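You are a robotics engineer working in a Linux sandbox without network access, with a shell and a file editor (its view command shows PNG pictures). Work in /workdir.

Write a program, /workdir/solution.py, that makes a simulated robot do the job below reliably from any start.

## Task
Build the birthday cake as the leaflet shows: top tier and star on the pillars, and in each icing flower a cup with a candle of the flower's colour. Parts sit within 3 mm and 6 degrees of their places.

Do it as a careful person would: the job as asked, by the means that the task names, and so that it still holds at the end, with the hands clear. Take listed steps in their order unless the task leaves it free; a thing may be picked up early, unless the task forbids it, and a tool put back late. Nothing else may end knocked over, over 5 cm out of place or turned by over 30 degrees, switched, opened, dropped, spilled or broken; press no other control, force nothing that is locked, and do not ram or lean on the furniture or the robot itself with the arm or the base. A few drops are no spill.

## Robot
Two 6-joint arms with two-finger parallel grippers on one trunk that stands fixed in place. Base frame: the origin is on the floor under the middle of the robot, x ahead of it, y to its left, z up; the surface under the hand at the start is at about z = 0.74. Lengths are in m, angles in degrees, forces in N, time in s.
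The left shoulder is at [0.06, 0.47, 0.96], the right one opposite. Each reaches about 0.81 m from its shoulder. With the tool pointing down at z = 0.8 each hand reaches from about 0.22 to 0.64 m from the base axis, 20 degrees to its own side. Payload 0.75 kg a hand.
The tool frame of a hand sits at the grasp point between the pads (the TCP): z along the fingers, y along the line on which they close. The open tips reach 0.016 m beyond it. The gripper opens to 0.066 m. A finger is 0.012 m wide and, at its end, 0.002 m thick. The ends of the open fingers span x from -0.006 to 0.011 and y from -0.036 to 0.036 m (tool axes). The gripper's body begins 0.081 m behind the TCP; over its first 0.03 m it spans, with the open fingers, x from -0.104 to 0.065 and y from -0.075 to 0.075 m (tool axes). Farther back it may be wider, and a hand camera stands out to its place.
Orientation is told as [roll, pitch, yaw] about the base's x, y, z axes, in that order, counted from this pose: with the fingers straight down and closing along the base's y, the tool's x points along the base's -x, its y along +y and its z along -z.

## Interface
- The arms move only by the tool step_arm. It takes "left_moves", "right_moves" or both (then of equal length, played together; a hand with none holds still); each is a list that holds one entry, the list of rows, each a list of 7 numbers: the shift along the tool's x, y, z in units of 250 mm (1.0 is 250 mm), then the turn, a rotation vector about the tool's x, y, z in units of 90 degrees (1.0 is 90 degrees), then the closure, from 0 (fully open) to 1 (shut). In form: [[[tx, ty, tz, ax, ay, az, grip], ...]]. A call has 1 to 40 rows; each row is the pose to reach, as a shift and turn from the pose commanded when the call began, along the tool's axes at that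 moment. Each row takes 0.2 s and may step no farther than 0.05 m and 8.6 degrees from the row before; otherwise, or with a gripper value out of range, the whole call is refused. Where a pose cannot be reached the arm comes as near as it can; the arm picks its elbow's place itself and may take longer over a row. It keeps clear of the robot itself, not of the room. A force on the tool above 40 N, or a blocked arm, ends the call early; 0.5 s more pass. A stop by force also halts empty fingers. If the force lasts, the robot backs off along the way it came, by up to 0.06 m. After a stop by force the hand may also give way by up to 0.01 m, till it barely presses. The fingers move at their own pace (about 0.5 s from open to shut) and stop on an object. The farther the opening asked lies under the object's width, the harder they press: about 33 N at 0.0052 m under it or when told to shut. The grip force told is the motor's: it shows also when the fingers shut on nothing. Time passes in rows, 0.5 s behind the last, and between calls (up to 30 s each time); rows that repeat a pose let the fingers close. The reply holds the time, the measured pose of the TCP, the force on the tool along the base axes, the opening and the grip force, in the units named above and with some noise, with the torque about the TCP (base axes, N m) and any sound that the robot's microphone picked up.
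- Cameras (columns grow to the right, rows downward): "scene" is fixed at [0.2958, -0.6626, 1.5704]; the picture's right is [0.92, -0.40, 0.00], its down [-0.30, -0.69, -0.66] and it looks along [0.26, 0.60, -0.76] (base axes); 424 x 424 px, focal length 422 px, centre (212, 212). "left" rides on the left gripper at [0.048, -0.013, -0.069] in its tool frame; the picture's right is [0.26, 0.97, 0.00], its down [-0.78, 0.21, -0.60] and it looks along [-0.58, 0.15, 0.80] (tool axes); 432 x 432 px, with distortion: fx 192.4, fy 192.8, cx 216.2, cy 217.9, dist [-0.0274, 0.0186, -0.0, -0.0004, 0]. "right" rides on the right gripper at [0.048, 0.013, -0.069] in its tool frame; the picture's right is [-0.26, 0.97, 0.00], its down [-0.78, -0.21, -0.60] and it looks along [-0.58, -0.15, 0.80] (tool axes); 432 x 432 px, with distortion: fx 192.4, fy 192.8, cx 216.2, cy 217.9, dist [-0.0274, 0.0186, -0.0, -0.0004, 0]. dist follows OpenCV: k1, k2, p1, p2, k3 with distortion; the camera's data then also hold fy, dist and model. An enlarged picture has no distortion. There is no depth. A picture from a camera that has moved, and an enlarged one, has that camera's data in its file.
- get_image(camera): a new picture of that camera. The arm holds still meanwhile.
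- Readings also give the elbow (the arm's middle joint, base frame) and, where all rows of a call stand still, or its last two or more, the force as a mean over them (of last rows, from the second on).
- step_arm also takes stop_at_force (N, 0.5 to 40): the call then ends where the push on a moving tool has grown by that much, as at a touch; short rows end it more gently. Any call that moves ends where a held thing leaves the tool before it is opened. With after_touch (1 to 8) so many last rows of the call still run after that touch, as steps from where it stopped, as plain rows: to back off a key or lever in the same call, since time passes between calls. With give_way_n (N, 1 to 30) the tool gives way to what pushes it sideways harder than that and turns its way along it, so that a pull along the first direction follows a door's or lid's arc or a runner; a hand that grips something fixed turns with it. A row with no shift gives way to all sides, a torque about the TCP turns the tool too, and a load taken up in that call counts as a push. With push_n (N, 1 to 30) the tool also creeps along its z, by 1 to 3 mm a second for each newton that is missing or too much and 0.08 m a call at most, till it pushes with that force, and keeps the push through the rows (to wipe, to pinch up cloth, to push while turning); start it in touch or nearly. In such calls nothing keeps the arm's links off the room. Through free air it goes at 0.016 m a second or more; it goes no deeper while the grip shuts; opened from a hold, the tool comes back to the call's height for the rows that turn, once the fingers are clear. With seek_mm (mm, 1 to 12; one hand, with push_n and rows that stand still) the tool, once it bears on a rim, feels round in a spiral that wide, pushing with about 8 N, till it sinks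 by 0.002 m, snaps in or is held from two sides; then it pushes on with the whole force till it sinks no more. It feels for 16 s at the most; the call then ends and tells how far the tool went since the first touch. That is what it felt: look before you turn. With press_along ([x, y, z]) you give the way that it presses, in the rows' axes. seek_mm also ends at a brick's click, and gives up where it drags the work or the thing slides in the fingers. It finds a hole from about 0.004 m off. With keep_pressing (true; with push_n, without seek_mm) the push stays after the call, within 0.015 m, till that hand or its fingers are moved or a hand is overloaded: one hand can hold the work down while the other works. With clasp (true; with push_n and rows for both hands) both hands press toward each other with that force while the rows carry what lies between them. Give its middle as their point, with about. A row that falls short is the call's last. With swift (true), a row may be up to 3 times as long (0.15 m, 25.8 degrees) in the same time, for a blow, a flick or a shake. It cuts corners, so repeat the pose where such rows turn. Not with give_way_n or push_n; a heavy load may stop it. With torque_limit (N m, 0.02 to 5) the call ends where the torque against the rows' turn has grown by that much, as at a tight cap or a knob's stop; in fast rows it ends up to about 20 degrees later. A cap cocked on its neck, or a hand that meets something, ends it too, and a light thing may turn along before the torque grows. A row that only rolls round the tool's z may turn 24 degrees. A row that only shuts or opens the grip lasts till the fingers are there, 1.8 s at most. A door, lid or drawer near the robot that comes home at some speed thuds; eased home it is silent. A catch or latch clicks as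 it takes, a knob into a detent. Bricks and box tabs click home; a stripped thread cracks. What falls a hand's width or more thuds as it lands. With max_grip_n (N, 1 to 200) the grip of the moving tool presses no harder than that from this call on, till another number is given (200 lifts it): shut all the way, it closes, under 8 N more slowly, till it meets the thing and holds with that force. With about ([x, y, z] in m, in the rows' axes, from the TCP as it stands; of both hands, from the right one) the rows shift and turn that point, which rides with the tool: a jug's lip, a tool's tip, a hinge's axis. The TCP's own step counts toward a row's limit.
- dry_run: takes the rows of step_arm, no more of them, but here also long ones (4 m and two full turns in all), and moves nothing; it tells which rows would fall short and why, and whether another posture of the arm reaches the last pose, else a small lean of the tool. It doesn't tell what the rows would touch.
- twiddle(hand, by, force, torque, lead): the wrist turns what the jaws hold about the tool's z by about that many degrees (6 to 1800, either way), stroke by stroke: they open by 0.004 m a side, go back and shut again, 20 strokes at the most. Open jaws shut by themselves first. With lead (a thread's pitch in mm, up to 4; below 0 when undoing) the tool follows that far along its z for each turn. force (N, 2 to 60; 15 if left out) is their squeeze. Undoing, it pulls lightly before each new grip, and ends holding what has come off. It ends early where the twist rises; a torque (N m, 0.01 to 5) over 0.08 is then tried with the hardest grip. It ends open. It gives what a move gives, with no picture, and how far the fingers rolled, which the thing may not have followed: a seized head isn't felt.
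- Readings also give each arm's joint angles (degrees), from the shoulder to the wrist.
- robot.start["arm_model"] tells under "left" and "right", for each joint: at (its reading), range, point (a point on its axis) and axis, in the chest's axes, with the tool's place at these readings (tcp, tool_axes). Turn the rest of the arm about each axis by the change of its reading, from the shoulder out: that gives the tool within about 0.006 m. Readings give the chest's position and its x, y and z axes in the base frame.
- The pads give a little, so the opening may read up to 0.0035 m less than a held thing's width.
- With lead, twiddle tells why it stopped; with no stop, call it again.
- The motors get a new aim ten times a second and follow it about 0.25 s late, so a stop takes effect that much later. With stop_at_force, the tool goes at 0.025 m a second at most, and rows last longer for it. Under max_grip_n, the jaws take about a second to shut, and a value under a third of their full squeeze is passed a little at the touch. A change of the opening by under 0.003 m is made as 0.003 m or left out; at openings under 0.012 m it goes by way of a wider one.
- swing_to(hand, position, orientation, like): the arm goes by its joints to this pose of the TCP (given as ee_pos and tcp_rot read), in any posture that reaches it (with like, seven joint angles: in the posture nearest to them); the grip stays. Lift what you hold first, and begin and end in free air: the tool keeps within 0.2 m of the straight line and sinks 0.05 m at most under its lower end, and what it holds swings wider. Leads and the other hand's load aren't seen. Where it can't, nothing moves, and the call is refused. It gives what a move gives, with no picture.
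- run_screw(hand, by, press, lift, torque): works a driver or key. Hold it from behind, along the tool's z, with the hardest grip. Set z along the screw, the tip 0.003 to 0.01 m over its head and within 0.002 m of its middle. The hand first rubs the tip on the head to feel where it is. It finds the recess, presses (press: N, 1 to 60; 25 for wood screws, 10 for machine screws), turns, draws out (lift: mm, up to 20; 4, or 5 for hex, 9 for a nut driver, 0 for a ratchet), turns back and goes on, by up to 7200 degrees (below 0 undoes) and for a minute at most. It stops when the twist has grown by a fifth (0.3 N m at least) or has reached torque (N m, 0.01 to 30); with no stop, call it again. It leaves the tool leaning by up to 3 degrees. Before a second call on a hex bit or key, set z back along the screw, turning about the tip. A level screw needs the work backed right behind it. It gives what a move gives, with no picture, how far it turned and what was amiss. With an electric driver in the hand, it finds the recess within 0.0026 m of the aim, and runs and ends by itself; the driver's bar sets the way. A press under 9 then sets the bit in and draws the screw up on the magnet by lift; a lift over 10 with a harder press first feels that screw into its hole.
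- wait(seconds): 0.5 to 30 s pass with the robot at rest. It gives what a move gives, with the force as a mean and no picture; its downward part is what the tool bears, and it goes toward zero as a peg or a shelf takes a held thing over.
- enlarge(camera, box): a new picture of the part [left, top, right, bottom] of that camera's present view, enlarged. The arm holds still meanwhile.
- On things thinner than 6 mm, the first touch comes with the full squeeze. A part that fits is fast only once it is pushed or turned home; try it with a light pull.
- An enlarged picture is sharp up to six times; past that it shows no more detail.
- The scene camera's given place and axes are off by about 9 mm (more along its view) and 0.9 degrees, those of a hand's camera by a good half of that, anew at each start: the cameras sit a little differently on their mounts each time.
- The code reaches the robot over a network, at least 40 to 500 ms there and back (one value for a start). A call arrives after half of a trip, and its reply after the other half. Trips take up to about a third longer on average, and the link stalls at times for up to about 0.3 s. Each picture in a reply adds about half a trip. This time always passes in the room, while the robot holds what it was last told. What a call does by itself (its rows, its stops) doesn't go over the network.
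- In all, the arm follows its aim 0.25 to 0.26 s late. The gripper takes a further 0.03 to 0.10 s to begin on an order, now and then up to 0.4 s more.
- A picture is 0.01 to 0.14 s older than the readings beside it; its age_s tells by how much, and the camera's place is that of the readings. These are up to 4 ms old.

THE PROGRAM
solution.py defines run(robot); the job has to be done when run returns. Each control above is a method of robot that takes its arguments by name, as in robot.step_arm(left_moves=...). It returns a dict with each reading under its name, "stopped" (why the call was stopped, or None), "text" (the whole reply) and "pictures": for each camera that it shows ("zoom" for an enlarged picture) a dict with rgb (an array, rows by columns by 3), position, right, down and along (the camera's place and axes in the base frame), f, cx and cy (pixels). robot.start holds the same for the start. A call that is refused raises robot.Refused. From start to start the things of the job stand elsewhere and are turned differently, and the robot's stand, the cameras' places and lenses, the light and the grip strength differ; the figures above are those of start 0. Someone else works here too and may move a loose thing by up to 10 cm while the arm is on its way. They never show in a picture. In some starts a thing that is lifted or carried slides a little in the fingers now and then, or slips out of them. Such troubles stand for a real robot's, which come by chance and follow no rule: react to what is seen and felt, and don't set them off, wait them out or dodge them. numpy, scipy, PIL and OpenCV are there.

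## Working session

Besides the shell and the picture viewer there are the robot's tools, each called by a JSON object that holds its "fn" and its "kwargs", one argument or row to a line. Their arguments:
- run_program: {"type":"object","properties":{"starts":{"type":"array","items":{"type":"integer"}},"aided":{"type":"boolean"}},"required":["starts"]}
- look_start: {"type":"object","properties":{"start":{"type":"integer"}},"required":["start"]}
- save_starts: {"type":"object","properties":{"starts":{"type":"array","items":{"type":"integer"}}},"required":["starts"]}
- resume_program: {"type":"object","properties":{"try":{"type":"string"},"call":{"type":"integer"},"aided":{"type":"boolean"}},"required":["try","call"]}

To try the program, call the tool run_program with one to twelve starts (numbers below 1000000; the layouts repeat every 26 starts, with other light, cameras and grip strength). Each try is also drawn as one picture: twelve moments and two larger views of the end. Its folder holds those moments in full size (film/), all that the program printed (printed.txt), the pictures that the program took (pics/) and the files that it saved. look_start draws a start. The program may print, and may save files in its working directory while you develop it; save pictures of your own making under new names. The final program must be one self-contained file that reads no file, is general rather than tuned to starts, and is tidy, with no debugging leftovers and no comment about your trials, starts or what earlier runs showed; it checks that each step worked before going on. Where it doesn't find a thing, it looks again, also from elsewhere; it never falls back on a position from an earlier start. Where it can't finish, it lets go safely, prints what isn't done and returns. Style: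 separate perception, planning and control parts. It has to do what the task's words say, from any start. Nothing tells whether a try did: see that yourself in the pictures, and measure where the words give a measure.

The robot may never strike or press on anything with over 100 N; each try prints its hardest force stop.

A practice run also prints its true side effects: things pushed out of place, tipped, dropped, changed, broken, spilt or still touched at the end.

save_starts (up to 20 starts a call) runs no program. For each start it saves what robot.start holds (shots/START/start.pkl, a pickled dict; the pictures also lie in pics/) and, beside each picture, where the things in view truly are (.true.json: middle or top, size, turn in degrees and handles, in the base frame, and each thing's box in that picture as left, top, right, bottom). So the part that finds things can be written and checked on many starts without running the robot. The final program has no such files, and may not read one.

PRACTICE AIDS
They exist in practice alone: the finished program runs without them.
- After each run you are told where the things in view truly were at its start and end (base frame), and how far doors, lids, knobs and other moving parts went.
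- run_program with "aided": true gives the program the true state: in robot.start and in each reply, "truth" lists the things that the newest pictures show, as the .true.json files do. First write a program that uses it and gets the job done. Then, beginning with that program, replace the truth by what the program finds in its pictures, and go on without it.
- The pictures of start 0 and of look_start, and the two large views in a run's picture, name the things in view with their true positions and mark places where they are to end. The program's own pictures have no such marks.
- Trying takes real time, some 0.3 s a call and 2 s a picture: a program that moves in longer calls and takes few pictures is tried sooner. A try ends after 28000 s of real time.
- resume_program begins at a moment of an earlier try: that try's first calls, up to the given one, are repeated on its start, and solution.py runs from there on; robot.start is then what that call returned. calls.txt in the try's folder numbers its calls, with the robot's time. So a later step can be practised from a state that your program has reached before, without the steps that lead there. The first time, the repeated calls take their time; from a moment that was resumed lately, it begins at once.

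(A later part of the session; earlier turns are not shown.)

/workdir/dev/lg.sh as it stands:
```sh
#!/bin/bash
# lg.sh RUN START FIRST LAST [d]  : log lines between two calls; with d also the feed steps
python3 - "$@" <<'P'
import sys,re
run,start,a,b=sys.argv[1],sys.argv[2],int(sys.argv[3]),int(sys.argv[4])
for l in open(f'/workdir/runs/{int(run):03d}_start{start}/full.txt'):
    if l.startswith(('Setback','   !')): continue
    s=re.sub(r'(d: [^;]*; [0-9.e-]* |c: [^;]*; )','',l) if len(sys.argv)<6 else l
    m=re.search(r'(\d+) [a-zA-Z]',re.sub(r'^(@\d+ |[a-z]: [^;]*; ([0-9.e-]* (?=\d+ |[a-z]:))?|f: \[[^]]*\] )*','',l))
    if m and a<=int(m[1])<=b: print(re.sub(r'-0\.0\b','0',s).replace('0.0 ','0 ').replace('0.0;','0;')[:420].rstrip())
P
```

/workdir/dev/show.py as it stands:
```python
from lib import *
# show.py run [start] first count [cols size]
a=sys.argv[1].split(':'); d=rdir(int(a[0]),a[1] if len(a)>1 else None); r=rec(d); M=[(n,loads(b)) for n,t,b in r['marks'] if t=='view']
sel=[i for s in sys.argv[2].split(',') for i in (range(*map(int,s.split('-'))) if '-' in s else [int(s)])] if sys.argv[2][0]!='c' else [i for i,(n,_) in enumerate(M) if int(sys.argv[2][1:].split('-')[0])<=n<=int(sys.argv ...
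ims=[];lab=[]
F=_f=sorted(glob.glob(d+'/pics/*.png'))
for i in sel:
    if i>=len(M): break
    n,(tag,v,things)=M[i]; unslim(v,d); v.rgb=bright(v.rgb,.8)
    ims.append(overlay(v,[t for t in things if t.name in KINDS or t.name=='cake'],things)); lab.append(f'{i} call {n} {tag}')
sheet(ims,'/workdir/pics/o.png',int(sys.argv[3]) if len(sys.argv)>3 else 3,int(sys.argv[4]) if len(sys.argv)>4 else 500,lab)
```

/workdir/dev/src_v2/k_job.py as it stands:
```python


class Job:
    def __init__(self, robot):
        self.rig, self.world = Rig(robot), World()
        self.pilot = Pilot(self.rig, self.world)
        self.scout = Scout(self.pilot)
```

```bash
cd /workdir/dev; ./lg.sh 040 87 1710 1816 | cut -c1-260; grep -h " cake 0" ../runs/040_*/full.txt | sed 's/.*; \([0-9]* cake\)/\1/' | awk '{print $3,$4,$5,$6,$11}' | sort -n | tr '\n' '|' | cut -c1-2500;  python3 show.py 040:87 c1734-1745 3 450
```

```text
f: [0.63/49] f: [0.81/34] 1712 examined pink candle 0.59 550 -50 743.0; pink True
@1712 @1712 1712 PUSH right -46.0 38.6 0;
1741 cake 0.36 [0.37/161] -11.0 -4.3 -0.2 / 0 0 -44.6;
1742 cake 0.36 [0.51/165] -7.3 -2.9 0 / 0 0 -51.8;
@1742 1742 TRANSFER right candle 534.3 -68.8 824.7; pink candle 487.5 -87.8 825.1; 0.69 1
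1747 confirm [0.14/109] -1.7 2.2 0.8 / 0 -0.2 0.8;
1747 SETBACK a candle is no longer where it was
@1815 1815 TRANSFER left candle 640.6 246.3 772.8; blue candle 379.0 -51.8 825.2; 0.18 0
-1.5 6.4; 0 d: d:|-1.5 6.6; 0 d: d:|-1.4 9.8; 0 d: d:|-1.3 5.6; 0 d: d:|-1.1 7.5; 0 d: d:|-0.8 7.9; 0 d: d:|-0.7 6.2; 0 d: d:|-0.7 8.5; 0 d: d:|-0.6 6.1; 0 d: d:|-0.6 6.8; 0 d: d:|-0.6 8.5; 0 d: d:|-0.5 5.8; 0 d: d:|-0.5 5.9; 0 d: d:|-0.5 7.1; 0 d: d:|-0.5 7.4; 0 d: d:|-0.4 6.3; 0 d: d:|-0.4 7.9; 0 d: d:|-0.3 6.9; 0 d: d:|-0.3 7.3; 0 d: d:|-0.2 7.1; 0 d: d:|-0.2 8.3; 0 d: d:|-0.1 5.0; 0 d: d:|-0.1 6.0; 0 d: d:|-0.1 6.1; 0 d: d:|-0.1 6.4; 0 d: d:|-0.1 6.8; 0 d: d:|-0.1 7.6; 0 d: d:|-0.1 8.1; 0 d: d:|-0.0 5.3; 0 d: d:|-0.0 6.8; 0 d: d:|0.0 5.2; 0 d: d:|0.1 6.2; 0 d: d:|0.1 7.0; 0 d: d:|0.2 6.2; 0 d: d:|0.2 6.7; 0 d: d:|0.2 7.1; 0 d: d:|0.2 7.6; 0 d: d:|0.2 7.7; 0 d: d:|0.2 7.9; 0 d: d:|0.3 6.5; 0 d: d:|0.3 6.5; 0 d: d:|0.3 7.9; 0 d: d:|0.3 8.2; 0 d: d:|0.32 [0.84/154] -0.9 0.8 -0.2;|0.34 [0.87/115] -12.9 -30.3 -14.9;|0.36 [0.26/131] 17.6 16.7 26.3;|0.36 [0.37/161] -11.0 -4.3 -44.6;|0.36 [0.51/165] -7.3 -2.9 -51.8;|0.36 [0.94/135] 7.3 5.0 51.5;|0.36 [0.95/136] -2.5 -0.1 6.4;|0.37 [0.92/135] -1.9 -4.8 -2.2;|0.39 [0.46/106] 2.6 2.2 1.8;|0.4 6.2; 0 d: d:|0.4 6.3; 0 d: d:|0.4 7.4; 0 d: d:|0.40 [0.90/131] -3.2 -3.4 -3.5;|0.41 [0.89/136] -2.3 -0.1 -2.5;|0.41 [0.94/133] 2.8 1.6 1.5;|0.42 [0.86/134] 1.9 -0.7 -3.4;|0.42 [0.90/138] -1.2 0.9 -1.2;|0.47 [0.90/186] 2.0 0.4 -1.6;|0.48 [0.91/204] 0.5 0.3 -0.2;|0.48 [0.92/203] -0.1 -0.0 0.0;|0.48 [0.93/203] 0.2 -0.2 -0.0;|0.49 [0.91/217] -1.3 -0.6 1.1;|0.5 3.2; 0 d: d:|0.5 7.3; 0 d: d:|0.5 8.0; 0 d: d:|0.5 8.4; 0 d: d:|0.5 8.4; 0 d: d:|0.5 8.5; 0 d: d:|0.51 [0.95/238] 1.4 -0.7 -0.0;|0.51 [0.95/240] 2.3 -1.3 -0.6;|0.52 [0.94/242] 2.9 -1.8 -0.3;|0.53 [0.92/222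] 1.4 1.4 -0.3;|0.53 [0.92/225] 2.4 2.3 -0.3;|0.53 [0.92/242] 0.5 -0.5 0.0;|0.54 [0.90/225] 2.0 2.1 -0.2;|0.54 [0.93/251] 1.2 -1.2 0.0;|0.55 [0.95/286] 1.8 -2.9 -1.0;|0.55 [0.96/274] 0.1 0.3 0.0;|0.56 [0.94/251] 0.9 -1.1 -0.1;|0.57 [0.94/282] 0.0 -0.0 -0.7;|0.57 [0.95/240] 1.2 -0.4 0.3;|0.58 [0.96/244] 2.2 -0.5 1.2;|0.6 5.4; 0 d: d:|0.6 6.6; 0 d: d:|0.6 8.6; 0 d: d:|0.7 6.2; 0 d: d:|0.7 7.2; 0 d: d:|0.7 8.6; 0 d: d:|1.0 7.8; 0 d: d:|1.0 9.1; 1.93 d: d:|1.1 6.9; 0 d: d:|1.1 7.4; 0 d: d:|1.2 5.3; 0.11 d: d:|1.2 6.4; 0 d: d:|
```

```bash
cd /workdir; wc -l src/*.py; cat src/k_job.py
```

```text
   206 src/a_geometry.py
   463 src/b_models.py
   218 src/c_fitting.py
   356 src/d_finding.py
   206 src/f_planning.py
   405 src/g_moves.py
   313 src/h_control.py
   366 src/i_scout.py
   159 src/j_handling.py
   136 src/k_job.py
  2828 total


class Job:
    """Builds the cake move by move, and gets over setbacks."""

    STEPS, SETBACKS = 160, 45

    def __init__(self, robot):
        self.rig, self.world = Rig(robot), World()
        self.pilot = Pilot(self.rig, self.world)
        self.scout = Scout(self.pilot)
        self.handler = Handler(self.scout)
        self.setbacks, self.tries_with_load, self.surveys = 0, 0, 0
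        self.cake_in_doubt, self.inspected = False, False
        self.pusher = None    # the arm that has pushed the cake since it was last seen

    def build(self):
        for _ in range(self.STEPS):
            self.pilot.site = None
            try:
                if self.setbacks > self.SETBACKS or not self.advance():
                    return
            except (Trouble, np.linalg.LinAlgError) as trouble:
                self.note(trouble)

    def note(self, trouble):
        print(f"Setback: {trouble}.")
        LOG('SETBACK', str(trouble))
        self.setbacks += 1
        self.cake_in_doubt |= isinstance(trouble, CakeMoved)
        if self.pilot.site is not None:
            self.world.failures.append(self.pilot.site)
        if isinstance(trouble, Lost):
            self.world.loose = [part for part in self.world.loose if part is not trouble.part]
            self.world.lost.append(trouble.part)

    def advance(self):
        """Does the next thing that is due; returns False if there is none."""
        world, places = self.world, self.world.open_places()
        holder = next((arm for arm in self.rig.arms if arm.load), None)
        if world.cake_home is None:
            with self.pilot.keeping_high():
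                self.scout.calibrate()
        elif self.pusher:
            self.scout.locate_cake(self.pusher)
            self.pusher = None
        elif self.cake_in_doubt:
            self.follow_cake(holder)
        elif holder:
            self.carry_out(self.way_on(holder, places))
        elif world.lost:
            with self.pilot.keeping_high():
                self.scout.search(world.lost.pop())
        elif places and not world.parts_for(places[0]):
            self.supply(places[0])
        elif places:
            self.carry_out(self.plan(lambda planner: planner.next_move(places)))
        elif length(world.cake.pose[:3, 3] - world.cake_home) > 0.03:
            self.carry_out(self.plan(lambda planner: planner.push(world.cake_home, 0.09)))
        elif not self.inspected:
            self.scout.inspect()
            self.inspected = True
        else:
            return False
        return True

    def supply(self, place):
        """Looks over the table for a part for a place, each time from elsewhere; in the end, gives the place up."""
        if self.surveys == len(SURVEY_DISTANCES) or self.world.missing(place) <= 0:
            return self.world.give_up(place)
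        self.surveys += 1
        with self.pilot.keeping_high():
            self.scout.survey(SURVEY_DISTANCES[self.surveys - 1], fallen=self.surveys > 1)
        CHECKPOINT('surveyed')

    def plan(self, question):
        return easiest(self.rig.arms, self.world, question)

    def way_on(self, arm, places):
        """What to do with a part in a hand: put it in, pass it on, fetch the cake nearer, or lay it down."""
        part = arm.load
        places = [place for place in places if place.takes(part)]
        questions = [lambda planner: planner.onward(arm, places) or planner.handover(places, part),
                     lambda planner: planner.push(WITHIN_REACH, 0.06),
                     lambda planner: part.kind.rolls and planner.handover([], part)]
        self.tries_with_load += 1
        for question in questions if places and self.tries_with_load < (9 if part.kind.rolls else 5) else ():
            with contextlib.suppress(Trouble):
                return self.plan(question)
        return self.plan(lambda planner: planner.setting_down(arm))

    def carry_out(self, move):
        CHECKPOINT('move')
        if isinstance(move, Push):
            LOG('PUSH', move.arm.hand, move.way / MM)
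            self.pusher = move.arm
            return self.handler.push(move)
        LOG('TRANSFER', move.arm.hand, move.part.name, move.part.centre / MM, move.place or ('HAND' if move.sequel else 'LAY'), move.goal[:3, 3] / MM, float(move.cost), (move.part.kind.grips + move.part.kind.other_grips).index(move.grip))
        if not move.arm.load:
            self.tries_with_load = 0 if move.sequel else 1
            self.handler.take(move)
        if move.place:
            self.handler.put(move)
        elif move.sequel:
            self.handler.hand_over(move)
        else:
            self.handler.lay(move)

    def follow_cake(self, holder):
        """Finds a cake that someone else has moved; it may stay where they put it."""
        world, before = self.world, self.world.cake.pose[:3, 3].copy()
        self.cake_in_doubt = False
        if holder:
            self.pilot.go_home(holder)
        self.scout.locate_cake(self.rig.other(holder) if holder else self.pilot.nearest_arm(before))
        if length(world.cake.pose[:3, 3] - before) > 0.02:
            world.cake_home = world.cake.pose[:3, 3].copy()

    def finish(self):
        """Lays down what is still held, takes the hands clear, and tells what is not done."""
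        for arm in self.rig.arms:
            with contextlib.suppress(Trouble):
                if arm.load:
                    self.handler.lay(self.plan(lambda planner: planner.setting_down(arm)))
            with contextlib.suppress(Trouble):
                self.pilot.go_home(arm)
        undone = [str(place) for place in self.world.places if not place.part]
        if not undone and not self.inspected:
            undone.append("setting the cake back and looking it over")
        print(f"Not done: {', '.join(undone)}." if undone else "The cake is built.")


def run(robot):
    job = Job(robot)
    job.build()
    job.finish()
```

```bash
cd /workdir; cat src/i_scout.py
```

```text
# ======================================================================================
# The job: getting about, and looking for things
# ======================================================================================

class CakeMoved(Trouble):
    """The cake is not where it was."""


class Pilot:
    """Leads the arms through the free room."""

    def __init__(self, rig, world):
        self.rig, self.world = rig, world
        self.site = None    # the tool pose of the latest fine work

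    def obstacles(self, arm):
        return self.world.around() + self.world.unseen + arm_things(self.rig.other(arm))

    def go(self, arm, goal):
        """Goes to a posture; the other arm makes way if it has to, unless it is showing a part."""
        other = self.rig.other(arm)
        if np.abs(goal - arm.q).max() < 1 * DEG:
            return
        if other.load and goal is not arm.home:
            return self.travel(arm, goal)
        with contextlib.suppress(NoWay):
            if room(arm, goal, arm_things(other)) > 0.01:
                return self.travel(arm, goal)
        self.travel(other, other.home)
        self.travel(arm, goal)

    def travel(self, arm, goal):
        self.rig.travel(arm, route(arm, goal, self.obstacles(arm)))

    def go_home(self, arm):
        self.go(arm, arm.home)

    def has_room_to_open(self, arm, opening):
        return opening < arm.opening + 2 * MM or room(arm, arm.q, self.obstacles(arm), opening) > 4 * MM

    def open(self, arm, opening):
        """Opens an empty hand; at home, if there is no room for that here."""
        if not self.has_room_to_open(arm, opening):
            self.go_home(arm)
        self.rig.open(arm, opening)

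    @contextlib.contextmanager
    def keeping_high(self):
        """Keeps the hands above all that may lie on the table unseen."""
        low_things = Thing("low things", LOW_THINGS, np.eye(4))
        for arm in self.rig.arms:
            if room(arm, arm.q, [low_things]) < 0:
                self.go_home(arm)
        self.world.unseen.append(low_things)
        try:
            yield
        finally:
            self.world.unseen.remove(low_things)

    def hover(self, arm, tool, height):
        """Goes to a height over a tool pose, ready for fine work."""
        self.site = tool
        arm.guess_command()
        self.go(arm, arm.postures(shift(height * Z) @ tool))
        self.rig.resume(arm)

    def go_to_look(self, arm, postures):
        """Goes to one of the first few postures that can be reached."""
        for q in itertools.islice(postures, 0, 16, 4):
            with contextlib.suppress(NoWay):
                self.go(arm, q)
                if arm.closure == 1 and not arm.load and self.has_room_to_open(arm, FULL_OPENING):
                    self.rig.open(arm, FULL_OPENING)
                return
        raise NoWay(f"the {arm.hand} camera cannot be brought to look there")

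    def face(self, arm, target, distances):
        """Brings the camera to look steeply down at a point."""
        q, eyes = viewpoints(arm, target, distances)
        cost = travel_time(q, arm.q) + 2 * np.maximum(0, 0.8 - unit(eyes - target)[:, 2])
        self.go_to_look(arm, (q[index] for index in first_with_room(arm, q, cost, self.obstacles(arm))))

    def watch(self, arm, points, steepness, other_eyes=(), distances=(0.15, 0.19, 0.24), reserved=()):
        """Brings the camera to where points show well, and not as they do from other eyes.

        The arm stays out of the reserved room, which is given as things.
        """
        obstacles = [*self.obstacles(arm), *reserved]
        scenery = self.world.things() + arm_things(self.rig.other(arm))[:3]
        self.go_to_look(arm, good_viewpoints(arm, points, distances, steepness, obstacles, scenery, other_eyes))

    def nearest_arm(self, point):
        """The arm on the side of a point; the other one is sent out of its way."""
        arm = min(self.rig.arms, key=lambda arm: length(arm.kinematics.shoulder - point))
        self.make_way(arm, point)
        return arm

    def make_way(self, arm, point):
        if length(self.rig.other(arm).tool[:3, 3] - point) < 0.35:
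            self.go_home(self.rig.other(arm))


SURVEY_DISTANCES = [(0.26, 0.33), (0.21, 0.26), (0.3, 0.38), (0.18, 0.22), (0.24, 0.3), (0.2, 0.34)]


class Scout:
    """Finds the things on the table, and finds them again."""

    def __init__(self, pilot):
        self.pilot, self.rig, self.world = pilot, pilot.rig, pilot.world

    def calibrate(self):
        """Finds the cake, and learns the errors of both arms by looking at it from all sides."""
        pilot, cake, (left, right) = self.pilot, self.world.cake, self.rig.arms
        calibration = Calibration(self.rig.arms)
        for arm in self.rig.arms:
            self.rig.open(arm, FULL_OPENING)
            pilot.go_home(arm)
        self.search_cake(right, calibration)
        self.world.unseen.append(Thing("backdrop", BACKDROP, shift(X * cake.pose[0, 3])))
        for arm, wanted in ((right, 9), (left, 10), (right, 1)):
            got = 0
            for _ in range(3):
                for q in varied_viewpoints(arm, cake.pose[:3, 3], pilot.obstacles(arm), wanted - got):
                    pilot.go(arm, q)
                    view = self.rig.picture(arm, cake.pose[:3, 3], 0.11)
                    got += self.take_sighting(arm, calibration, view, cake.pose[:3, 3], 0.06)
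                if got >= 0.8 * wanted:
                    break
                self.search_cake(arm, calibration)
            else:
                raise Trouble(f"the {arm.hand} arm could not be calibrated")
            LOG('calibrated', arm.hand, got, len(calibration.cakes))
            pilot.go_home(arm)
        self.world.cake_home = cake.pose[:3, 3].copy()

    def search_cake(self, arm, calibration):
        for x, y in ((0.42, -0.1), (0.54, -0.08), (0.45, 0.08), (0.45, -0.28), (0.32, 0.0), (0.62, 0.1)):
            target = np.array([x, y, CAKE_TOP])
            self.pilot.face(arm, target, (0.3, 0.36))
            if self.take_sighting(arm, calibration, self.rig.picture(arm), target, 0.25):
                return
        raise Trouble("the cake was not found")

    def take_sighting(self, arm, calibration, view, around, spread):
        cake = self.world.cake
        match, rough = cake_by_colour([view], around, spread)
        guess = sight_cake(view, facing_like(rough, cake.pose)) if match > 0.35 else None
        if guess:
            earlier = sum(sighting[0] is arm for sighting in calibration.sightings)
            allowed = max(0.012, 0.05 - 0.01 * earlier)
            moved = cake.pose is None or length(guess.thing.pose[:3, 3] - cake.pose[:3, 3]) > allowed
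            calibration.add(arm, view, guess, moved)
            cake.pose = calibration.solve()
        return guess is not None

    def overview(self, middle, spread, distances, count):
        """Views from above of a square of the table."""
        middle, views = np.r_[middle[:2], BOARD_TOP], []
        arm = self.pilot.nearest_arm(middle)
        for q in covering_viewpoints(arm, middle, spread, distances, self.pilot.obstacles(arm), count):
            self.pilot.go(arm, q)
            views.append(self.rig.picture(arm))
        LOG('overview', *views)
        return views

    def survey(self, distances, fallen):
        """Looks over the table on both sides of the cake, and examines what may be a missing part."""
        world, views = self.world, []
        for side in (1, -1):
            views += self.overview(world.cake.pose[:3, 3] + 0.32 * side * Y, 0.24, distances, 5)
        if not world.named("board"):
            world.fixtures += find_fixtures(views, world.cake)
            LOG('fixtures', *[f.name for f in world.fixtures[1:]])
        if world.named("leaflet"):
            world.unseen = [thing for thing in world.unseen if thing.name != "backdrop"]
        for step in sorted(world.steps, key=lambda step: -step[0].kind.shape.radius):
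            if world.missing(step[0]) > 0:
                self.gather(step[0], views, (0.15, -0.75), (0.9, 0.75), fallen)

    def gather(self, place, views, low, high, fallen=False):
        """Examines what looks like a missing part for a place, till none is missing."""
        misses = 0
        for vote, point in candidates(views, self.world, place.name, place.colour, low, high, fallen):
            if self.world.missing(place) <= 0 or misses == 4:
                break
            if clearance(self.world.loose, point) > 2 * MM:
                part = self.examine(place.name, point)
                LOG('examined', place, float(vote), point / MM, part and part.colour, part is not None)
                if part:
                    self.world.loose.append(part)
                misses += part is None

    def examine(self, name, point, spread=0.012):
        """The part that close views from several sides show at a point, or None."""
        kind, world, views = KINDS[name], self.world, []
        arm = self.pilot.nearest_arm(point)
        for steepness in (0.8, 0.7, 0.55, 0.7):
            try:
                self.pilot.watch(arm, point[None] + 5 * MM * Z, steepness, [view.eye for view in views[-2:]])
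            except NoWay:
                return None
            views.append(self.rig.picture(arm, point, kind.shape.radius + spread))
            if len(views) > 1:
                guess = fit_part(name, resting_poses(world, kind, point), views[-3:], world.things(), spread)
                part, middle = guess.thing, apply(guess.thing.pose, kind.middle)
                LOG('  fit', guess)
                if guess.score > 0.68 and length((middle - point)[:2]) < 1.5 * spread:
                    LOG('examine', *views, extra=[part])
                    part.colour = colour_of(part, views) if name == "candle" else None
                    return part if clearance(world.loose, part.centre) > 2 * MM else None
                if guess.score < 0.4:
                    break
                point = middle
        LOG('examine', *views, extra=[part])
        return None

    def locate_cake(self, arm):
        """Finds the cake again, with all that sits on it, after it has been moved."""
        world, views = self.world, []
        for distances, spread in (((0.2, 0.25), 0.03), ((0.28, 0.34), 0.14), ((0.28, 0.34), 0.2), ((0.2, 0.25), 0.2)):
            expected = world.cake.pose
            self.pilot.watch(arm, apply(expected, FLOWERS), 0.85, [view.eye for view in views[-1:]], distances)
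            views.append(self.rig.picture(arm, expected[:3, 3], 0.09 + spread))
            match, rough = cake_by_colour(views[-2:], expected[:3, 3], spread)
            if match > 0.3:
                world.move_cake(facing_like(rough, expected))
                for tolerance in (4 * MM, 1.5 * MM):
                    guess = Guess(world.cake, (4, 4, 0.3), (0.05, 0.05, 4), pivot=world.cake.pose[:3, 3])
                    self.refit([guess], views[-1:], tolerance)
                LOG('cake', float(match), guess, difference(world.cake.pose, expected), views[-1])
                if guess.score > 0.5 and guess.seen > 80:
                    return
                world.move_cake(expected)
        raise Trouble("the cake was not found")

    def refit(self, guesses, views, tolerance):
        """Refines guesses; seated parts that are not among them go along with the cake."""
        world, before = self.world, self.world.cake.pose
        refine(guesses, views, world.things() + [arm.load for arm in self.rig.arms if arm.load], tolerance)
        for part in set(world.seated()) - {guess.thing for guess in guesses}:
            part.pose = world.cake.pose @ inverse(before) @ part.pose

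    def confirm(self, arm, part):
        """Checks that a loose part is still where it was seen, and corrects its pose."""
        view = self.rig.picture(arm, part.centre, part.shape.radius + 8 * MM)
        guess = fit_again(part, [view], self.world.around([part]))
        LOG('confirm', guess, difference(guess.thing.pose, part.pose), view)
        if guess.seen > 20 and guess.score < 0.55:
            raise Lost(part, "is no longer where it was")
        part.pose = guess.thing.pose

    def both_views(self, part, place):
        """What the two cameras show of a part and the place for it."""
        middle = (part.centre + self.world.seat(place)[:3, 3]) / 2
        return [self.rig.picture(arm, middle, max(0.055, part.shape.radius + 0.015)) for arm in self.rig.arms]

    def measure(self, guess, place, views):
        """Refines a guess of a part together with what bears it in its place."""
        cake = self.world.cake
        bases = [Guess(cake, (1, 1, 0.3), (0.05, 0.05, 0.5), pivot=cake.pose[:3, 3])]
        if place.support:
            bases.append(Guess(place.support.part, (1, 1, 0.5), 0.5))
        self.refit([guess] + bases, views, 1.2 * MM)
        LOG('measure', *[x for g in [guess] + bases for x in (g, g.departure())], *views[-2:])
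        if sum(base.seen for base in bases) > 40 and all(base.score < 0.35 for base in bases):
            raise CakeMoved("the cake is no longer where it was")

    def post_watcher(self, arm, place, other_eyes=()):
        """Brings the other camera to see a held part over its place, across the plane in which it can swing."""
        part, seat = arm.load, self.world.seat(place)
        shown = apply(seat, part.kind.watched)
        in_plane = shown.mean(0) + np.cross(arm.tool[:3, 1], Z)
        lowered = letting_go(arm, shift((seat - part.pose)[2, 3] * Z) @ arm.tool)
        self.pilot.watch(self.rig.other(arm), shown, 0.5, [arm.eye, in_plane, *other_eyes],
                         (0.17, 0.21, 0.26, 0.32), lowered)

    def measure_held(self, arm, place, thorough=False):
        """Measures a held part and its place; if thorough, from a further side where two views leave doubt."""
        part, views = arm.load, []
        for _ in range(1 + thorough):
            if views:
                self.post_watcher(arm, place, [self.rig.other(arm).eye])
            views += self.both_views(part, place)
            part.pose = fit_held(part, arm.tool, views, self.world.things()).thing.pose
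            guess = Guess(part, (2, 0.7, 2), (1.5, 4, 1.5), arm.tool[:3, :3], apply(arm.tool, PADS))
            self.measure(guess, place, views)
            LOG('slid', difference(part.pose, arm.tool @ arm.hold), 'doubt', float(guess.doubt(part.kind.tip) / MM))
            if guess.score > 0.5 and guess.doubt(part.kind.tip) < 0.33 * MM:
                break
        if guess.score < 0.4:
            raise Trouble(f"the {part.name} does not show well in the fingers")
        arm.hold = inverse(arm.tool) @ part.pose

    def measure_offered(self, giver, taker):
        """Measures a part in one hand; returns the shift to where the other arm has it."""
        part = giver.load
        views = [self.rig.picture(arm, part.centre, part.shape.radius + 0.015) for arm in (giver, taker)]
        guess, mismatch = fit_offered(part, giver.tool, *views)
        LOG('offered', guess, difference(guess.thing.pose, part.pose), mismatch / MM, *views, extra=[guess.thing])
        if guess.score < 0.6:
            raise Trouble(f"the {part.name} does not show well in the fingers")
        part.pose, giver.hold = guess.thing.pose, inverse(giver.tool) @ guess.thing.pose
        return mismatch

    def check_seat(self, place):
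        """Sees that a place's part sits as it should; if not, it counts as loose or lost."""
        part, expected = place.part, place.part.pose
        for look in range(3):
            part.pose = expected
            if look:
                self.surround(apply(expected, part.kind.middle))
            guess = Guess(part, 2, 3)
            self.measure(guess, place, self.both_views(part, place))
            if guess.score > 0.45 and self.world.is_seat(place, part.pose):
                return
        self.reject(place, guess)

    def reject(self, place, guess):
        """Counts a place's part as loose, or as lost if the last fit does not show it."""
        part = place.part
        self.world.vacate(place)
        if guess.score < 0.6:
            raise Lost(part, "is not seen in its place")
        part.pose = guess.thing.pose
        self.world.loose.append(part)
        raise Trouble(f"the {place} does not sit right")

    def surround(self, point):
        """Brings both cameras to look at a point from new sides."""
        eyes = [arm.eye for arm in self.rig.arms]
        for arm in self.rig.arms:
            self.pilot.watch(arm, point[None], 0.6, eyes[-2:])
            eyes.append(arm.eye)

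    def look_over(self, places, middle, radius):
        """Views places from four sides; returns those whose parts seem amiss, each with its fit."""
        views = []
        for _ in range(2):
            self.surround(middle)
            views += [self.rig.picture(arm, middle, radius) for arm in self.rig.arms]
        fits = zip(places, fit_seated(self.world, places, views))
        LOG('inspected', *views)
        return [(place, fit) for place, fit in fits if LOG('fit', place, fit) or fit.score < 0.6 or not self.world.is_seat(place, fit.thing.pose, 4 * MM)]

    def inspect(self):
        """Looks over the upper parts of the finished cake, and more closely at those that seem amiss."""
        upper = [place for place in self.world.places if place.part and place.name not in ("pillar", "cup")]
        for suspect, _ in self.look_over(upper, self.world.cake.pose[:3, 3] + 0.05 * Z, 0.1):
            for place, fit in self.look_over([suspect], apply(suspect.part.pose, suspect.kind.middle), 0.06):
                if fit.score > 0.7:
                    self.reject(place, fit)
                self.check_seat(place)

    def search(self, part):
        """Looks for a part that was lost: where it was last, round about, and all over the table."""
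        world, point = self.world, apply(part.pose, part.kind.middle)
        place = next(place for place in world.places if place.takes(part))
        if point[2] < BOARD_TOP + 0.04 and (found := self.examine(part.name, point)):
            world.loose.append(found)
        for spread, distances in ((0.13, (0.18, 0.22)), (0.25, (0.24, 0.3))):
            if world.missing(place) > 0:
                views = self.overview(point, spread, distances, 4)
                self.gather(place, views, point[:2] - 1.3 * spread, point[:2] + 1.3 * spread, True)
```

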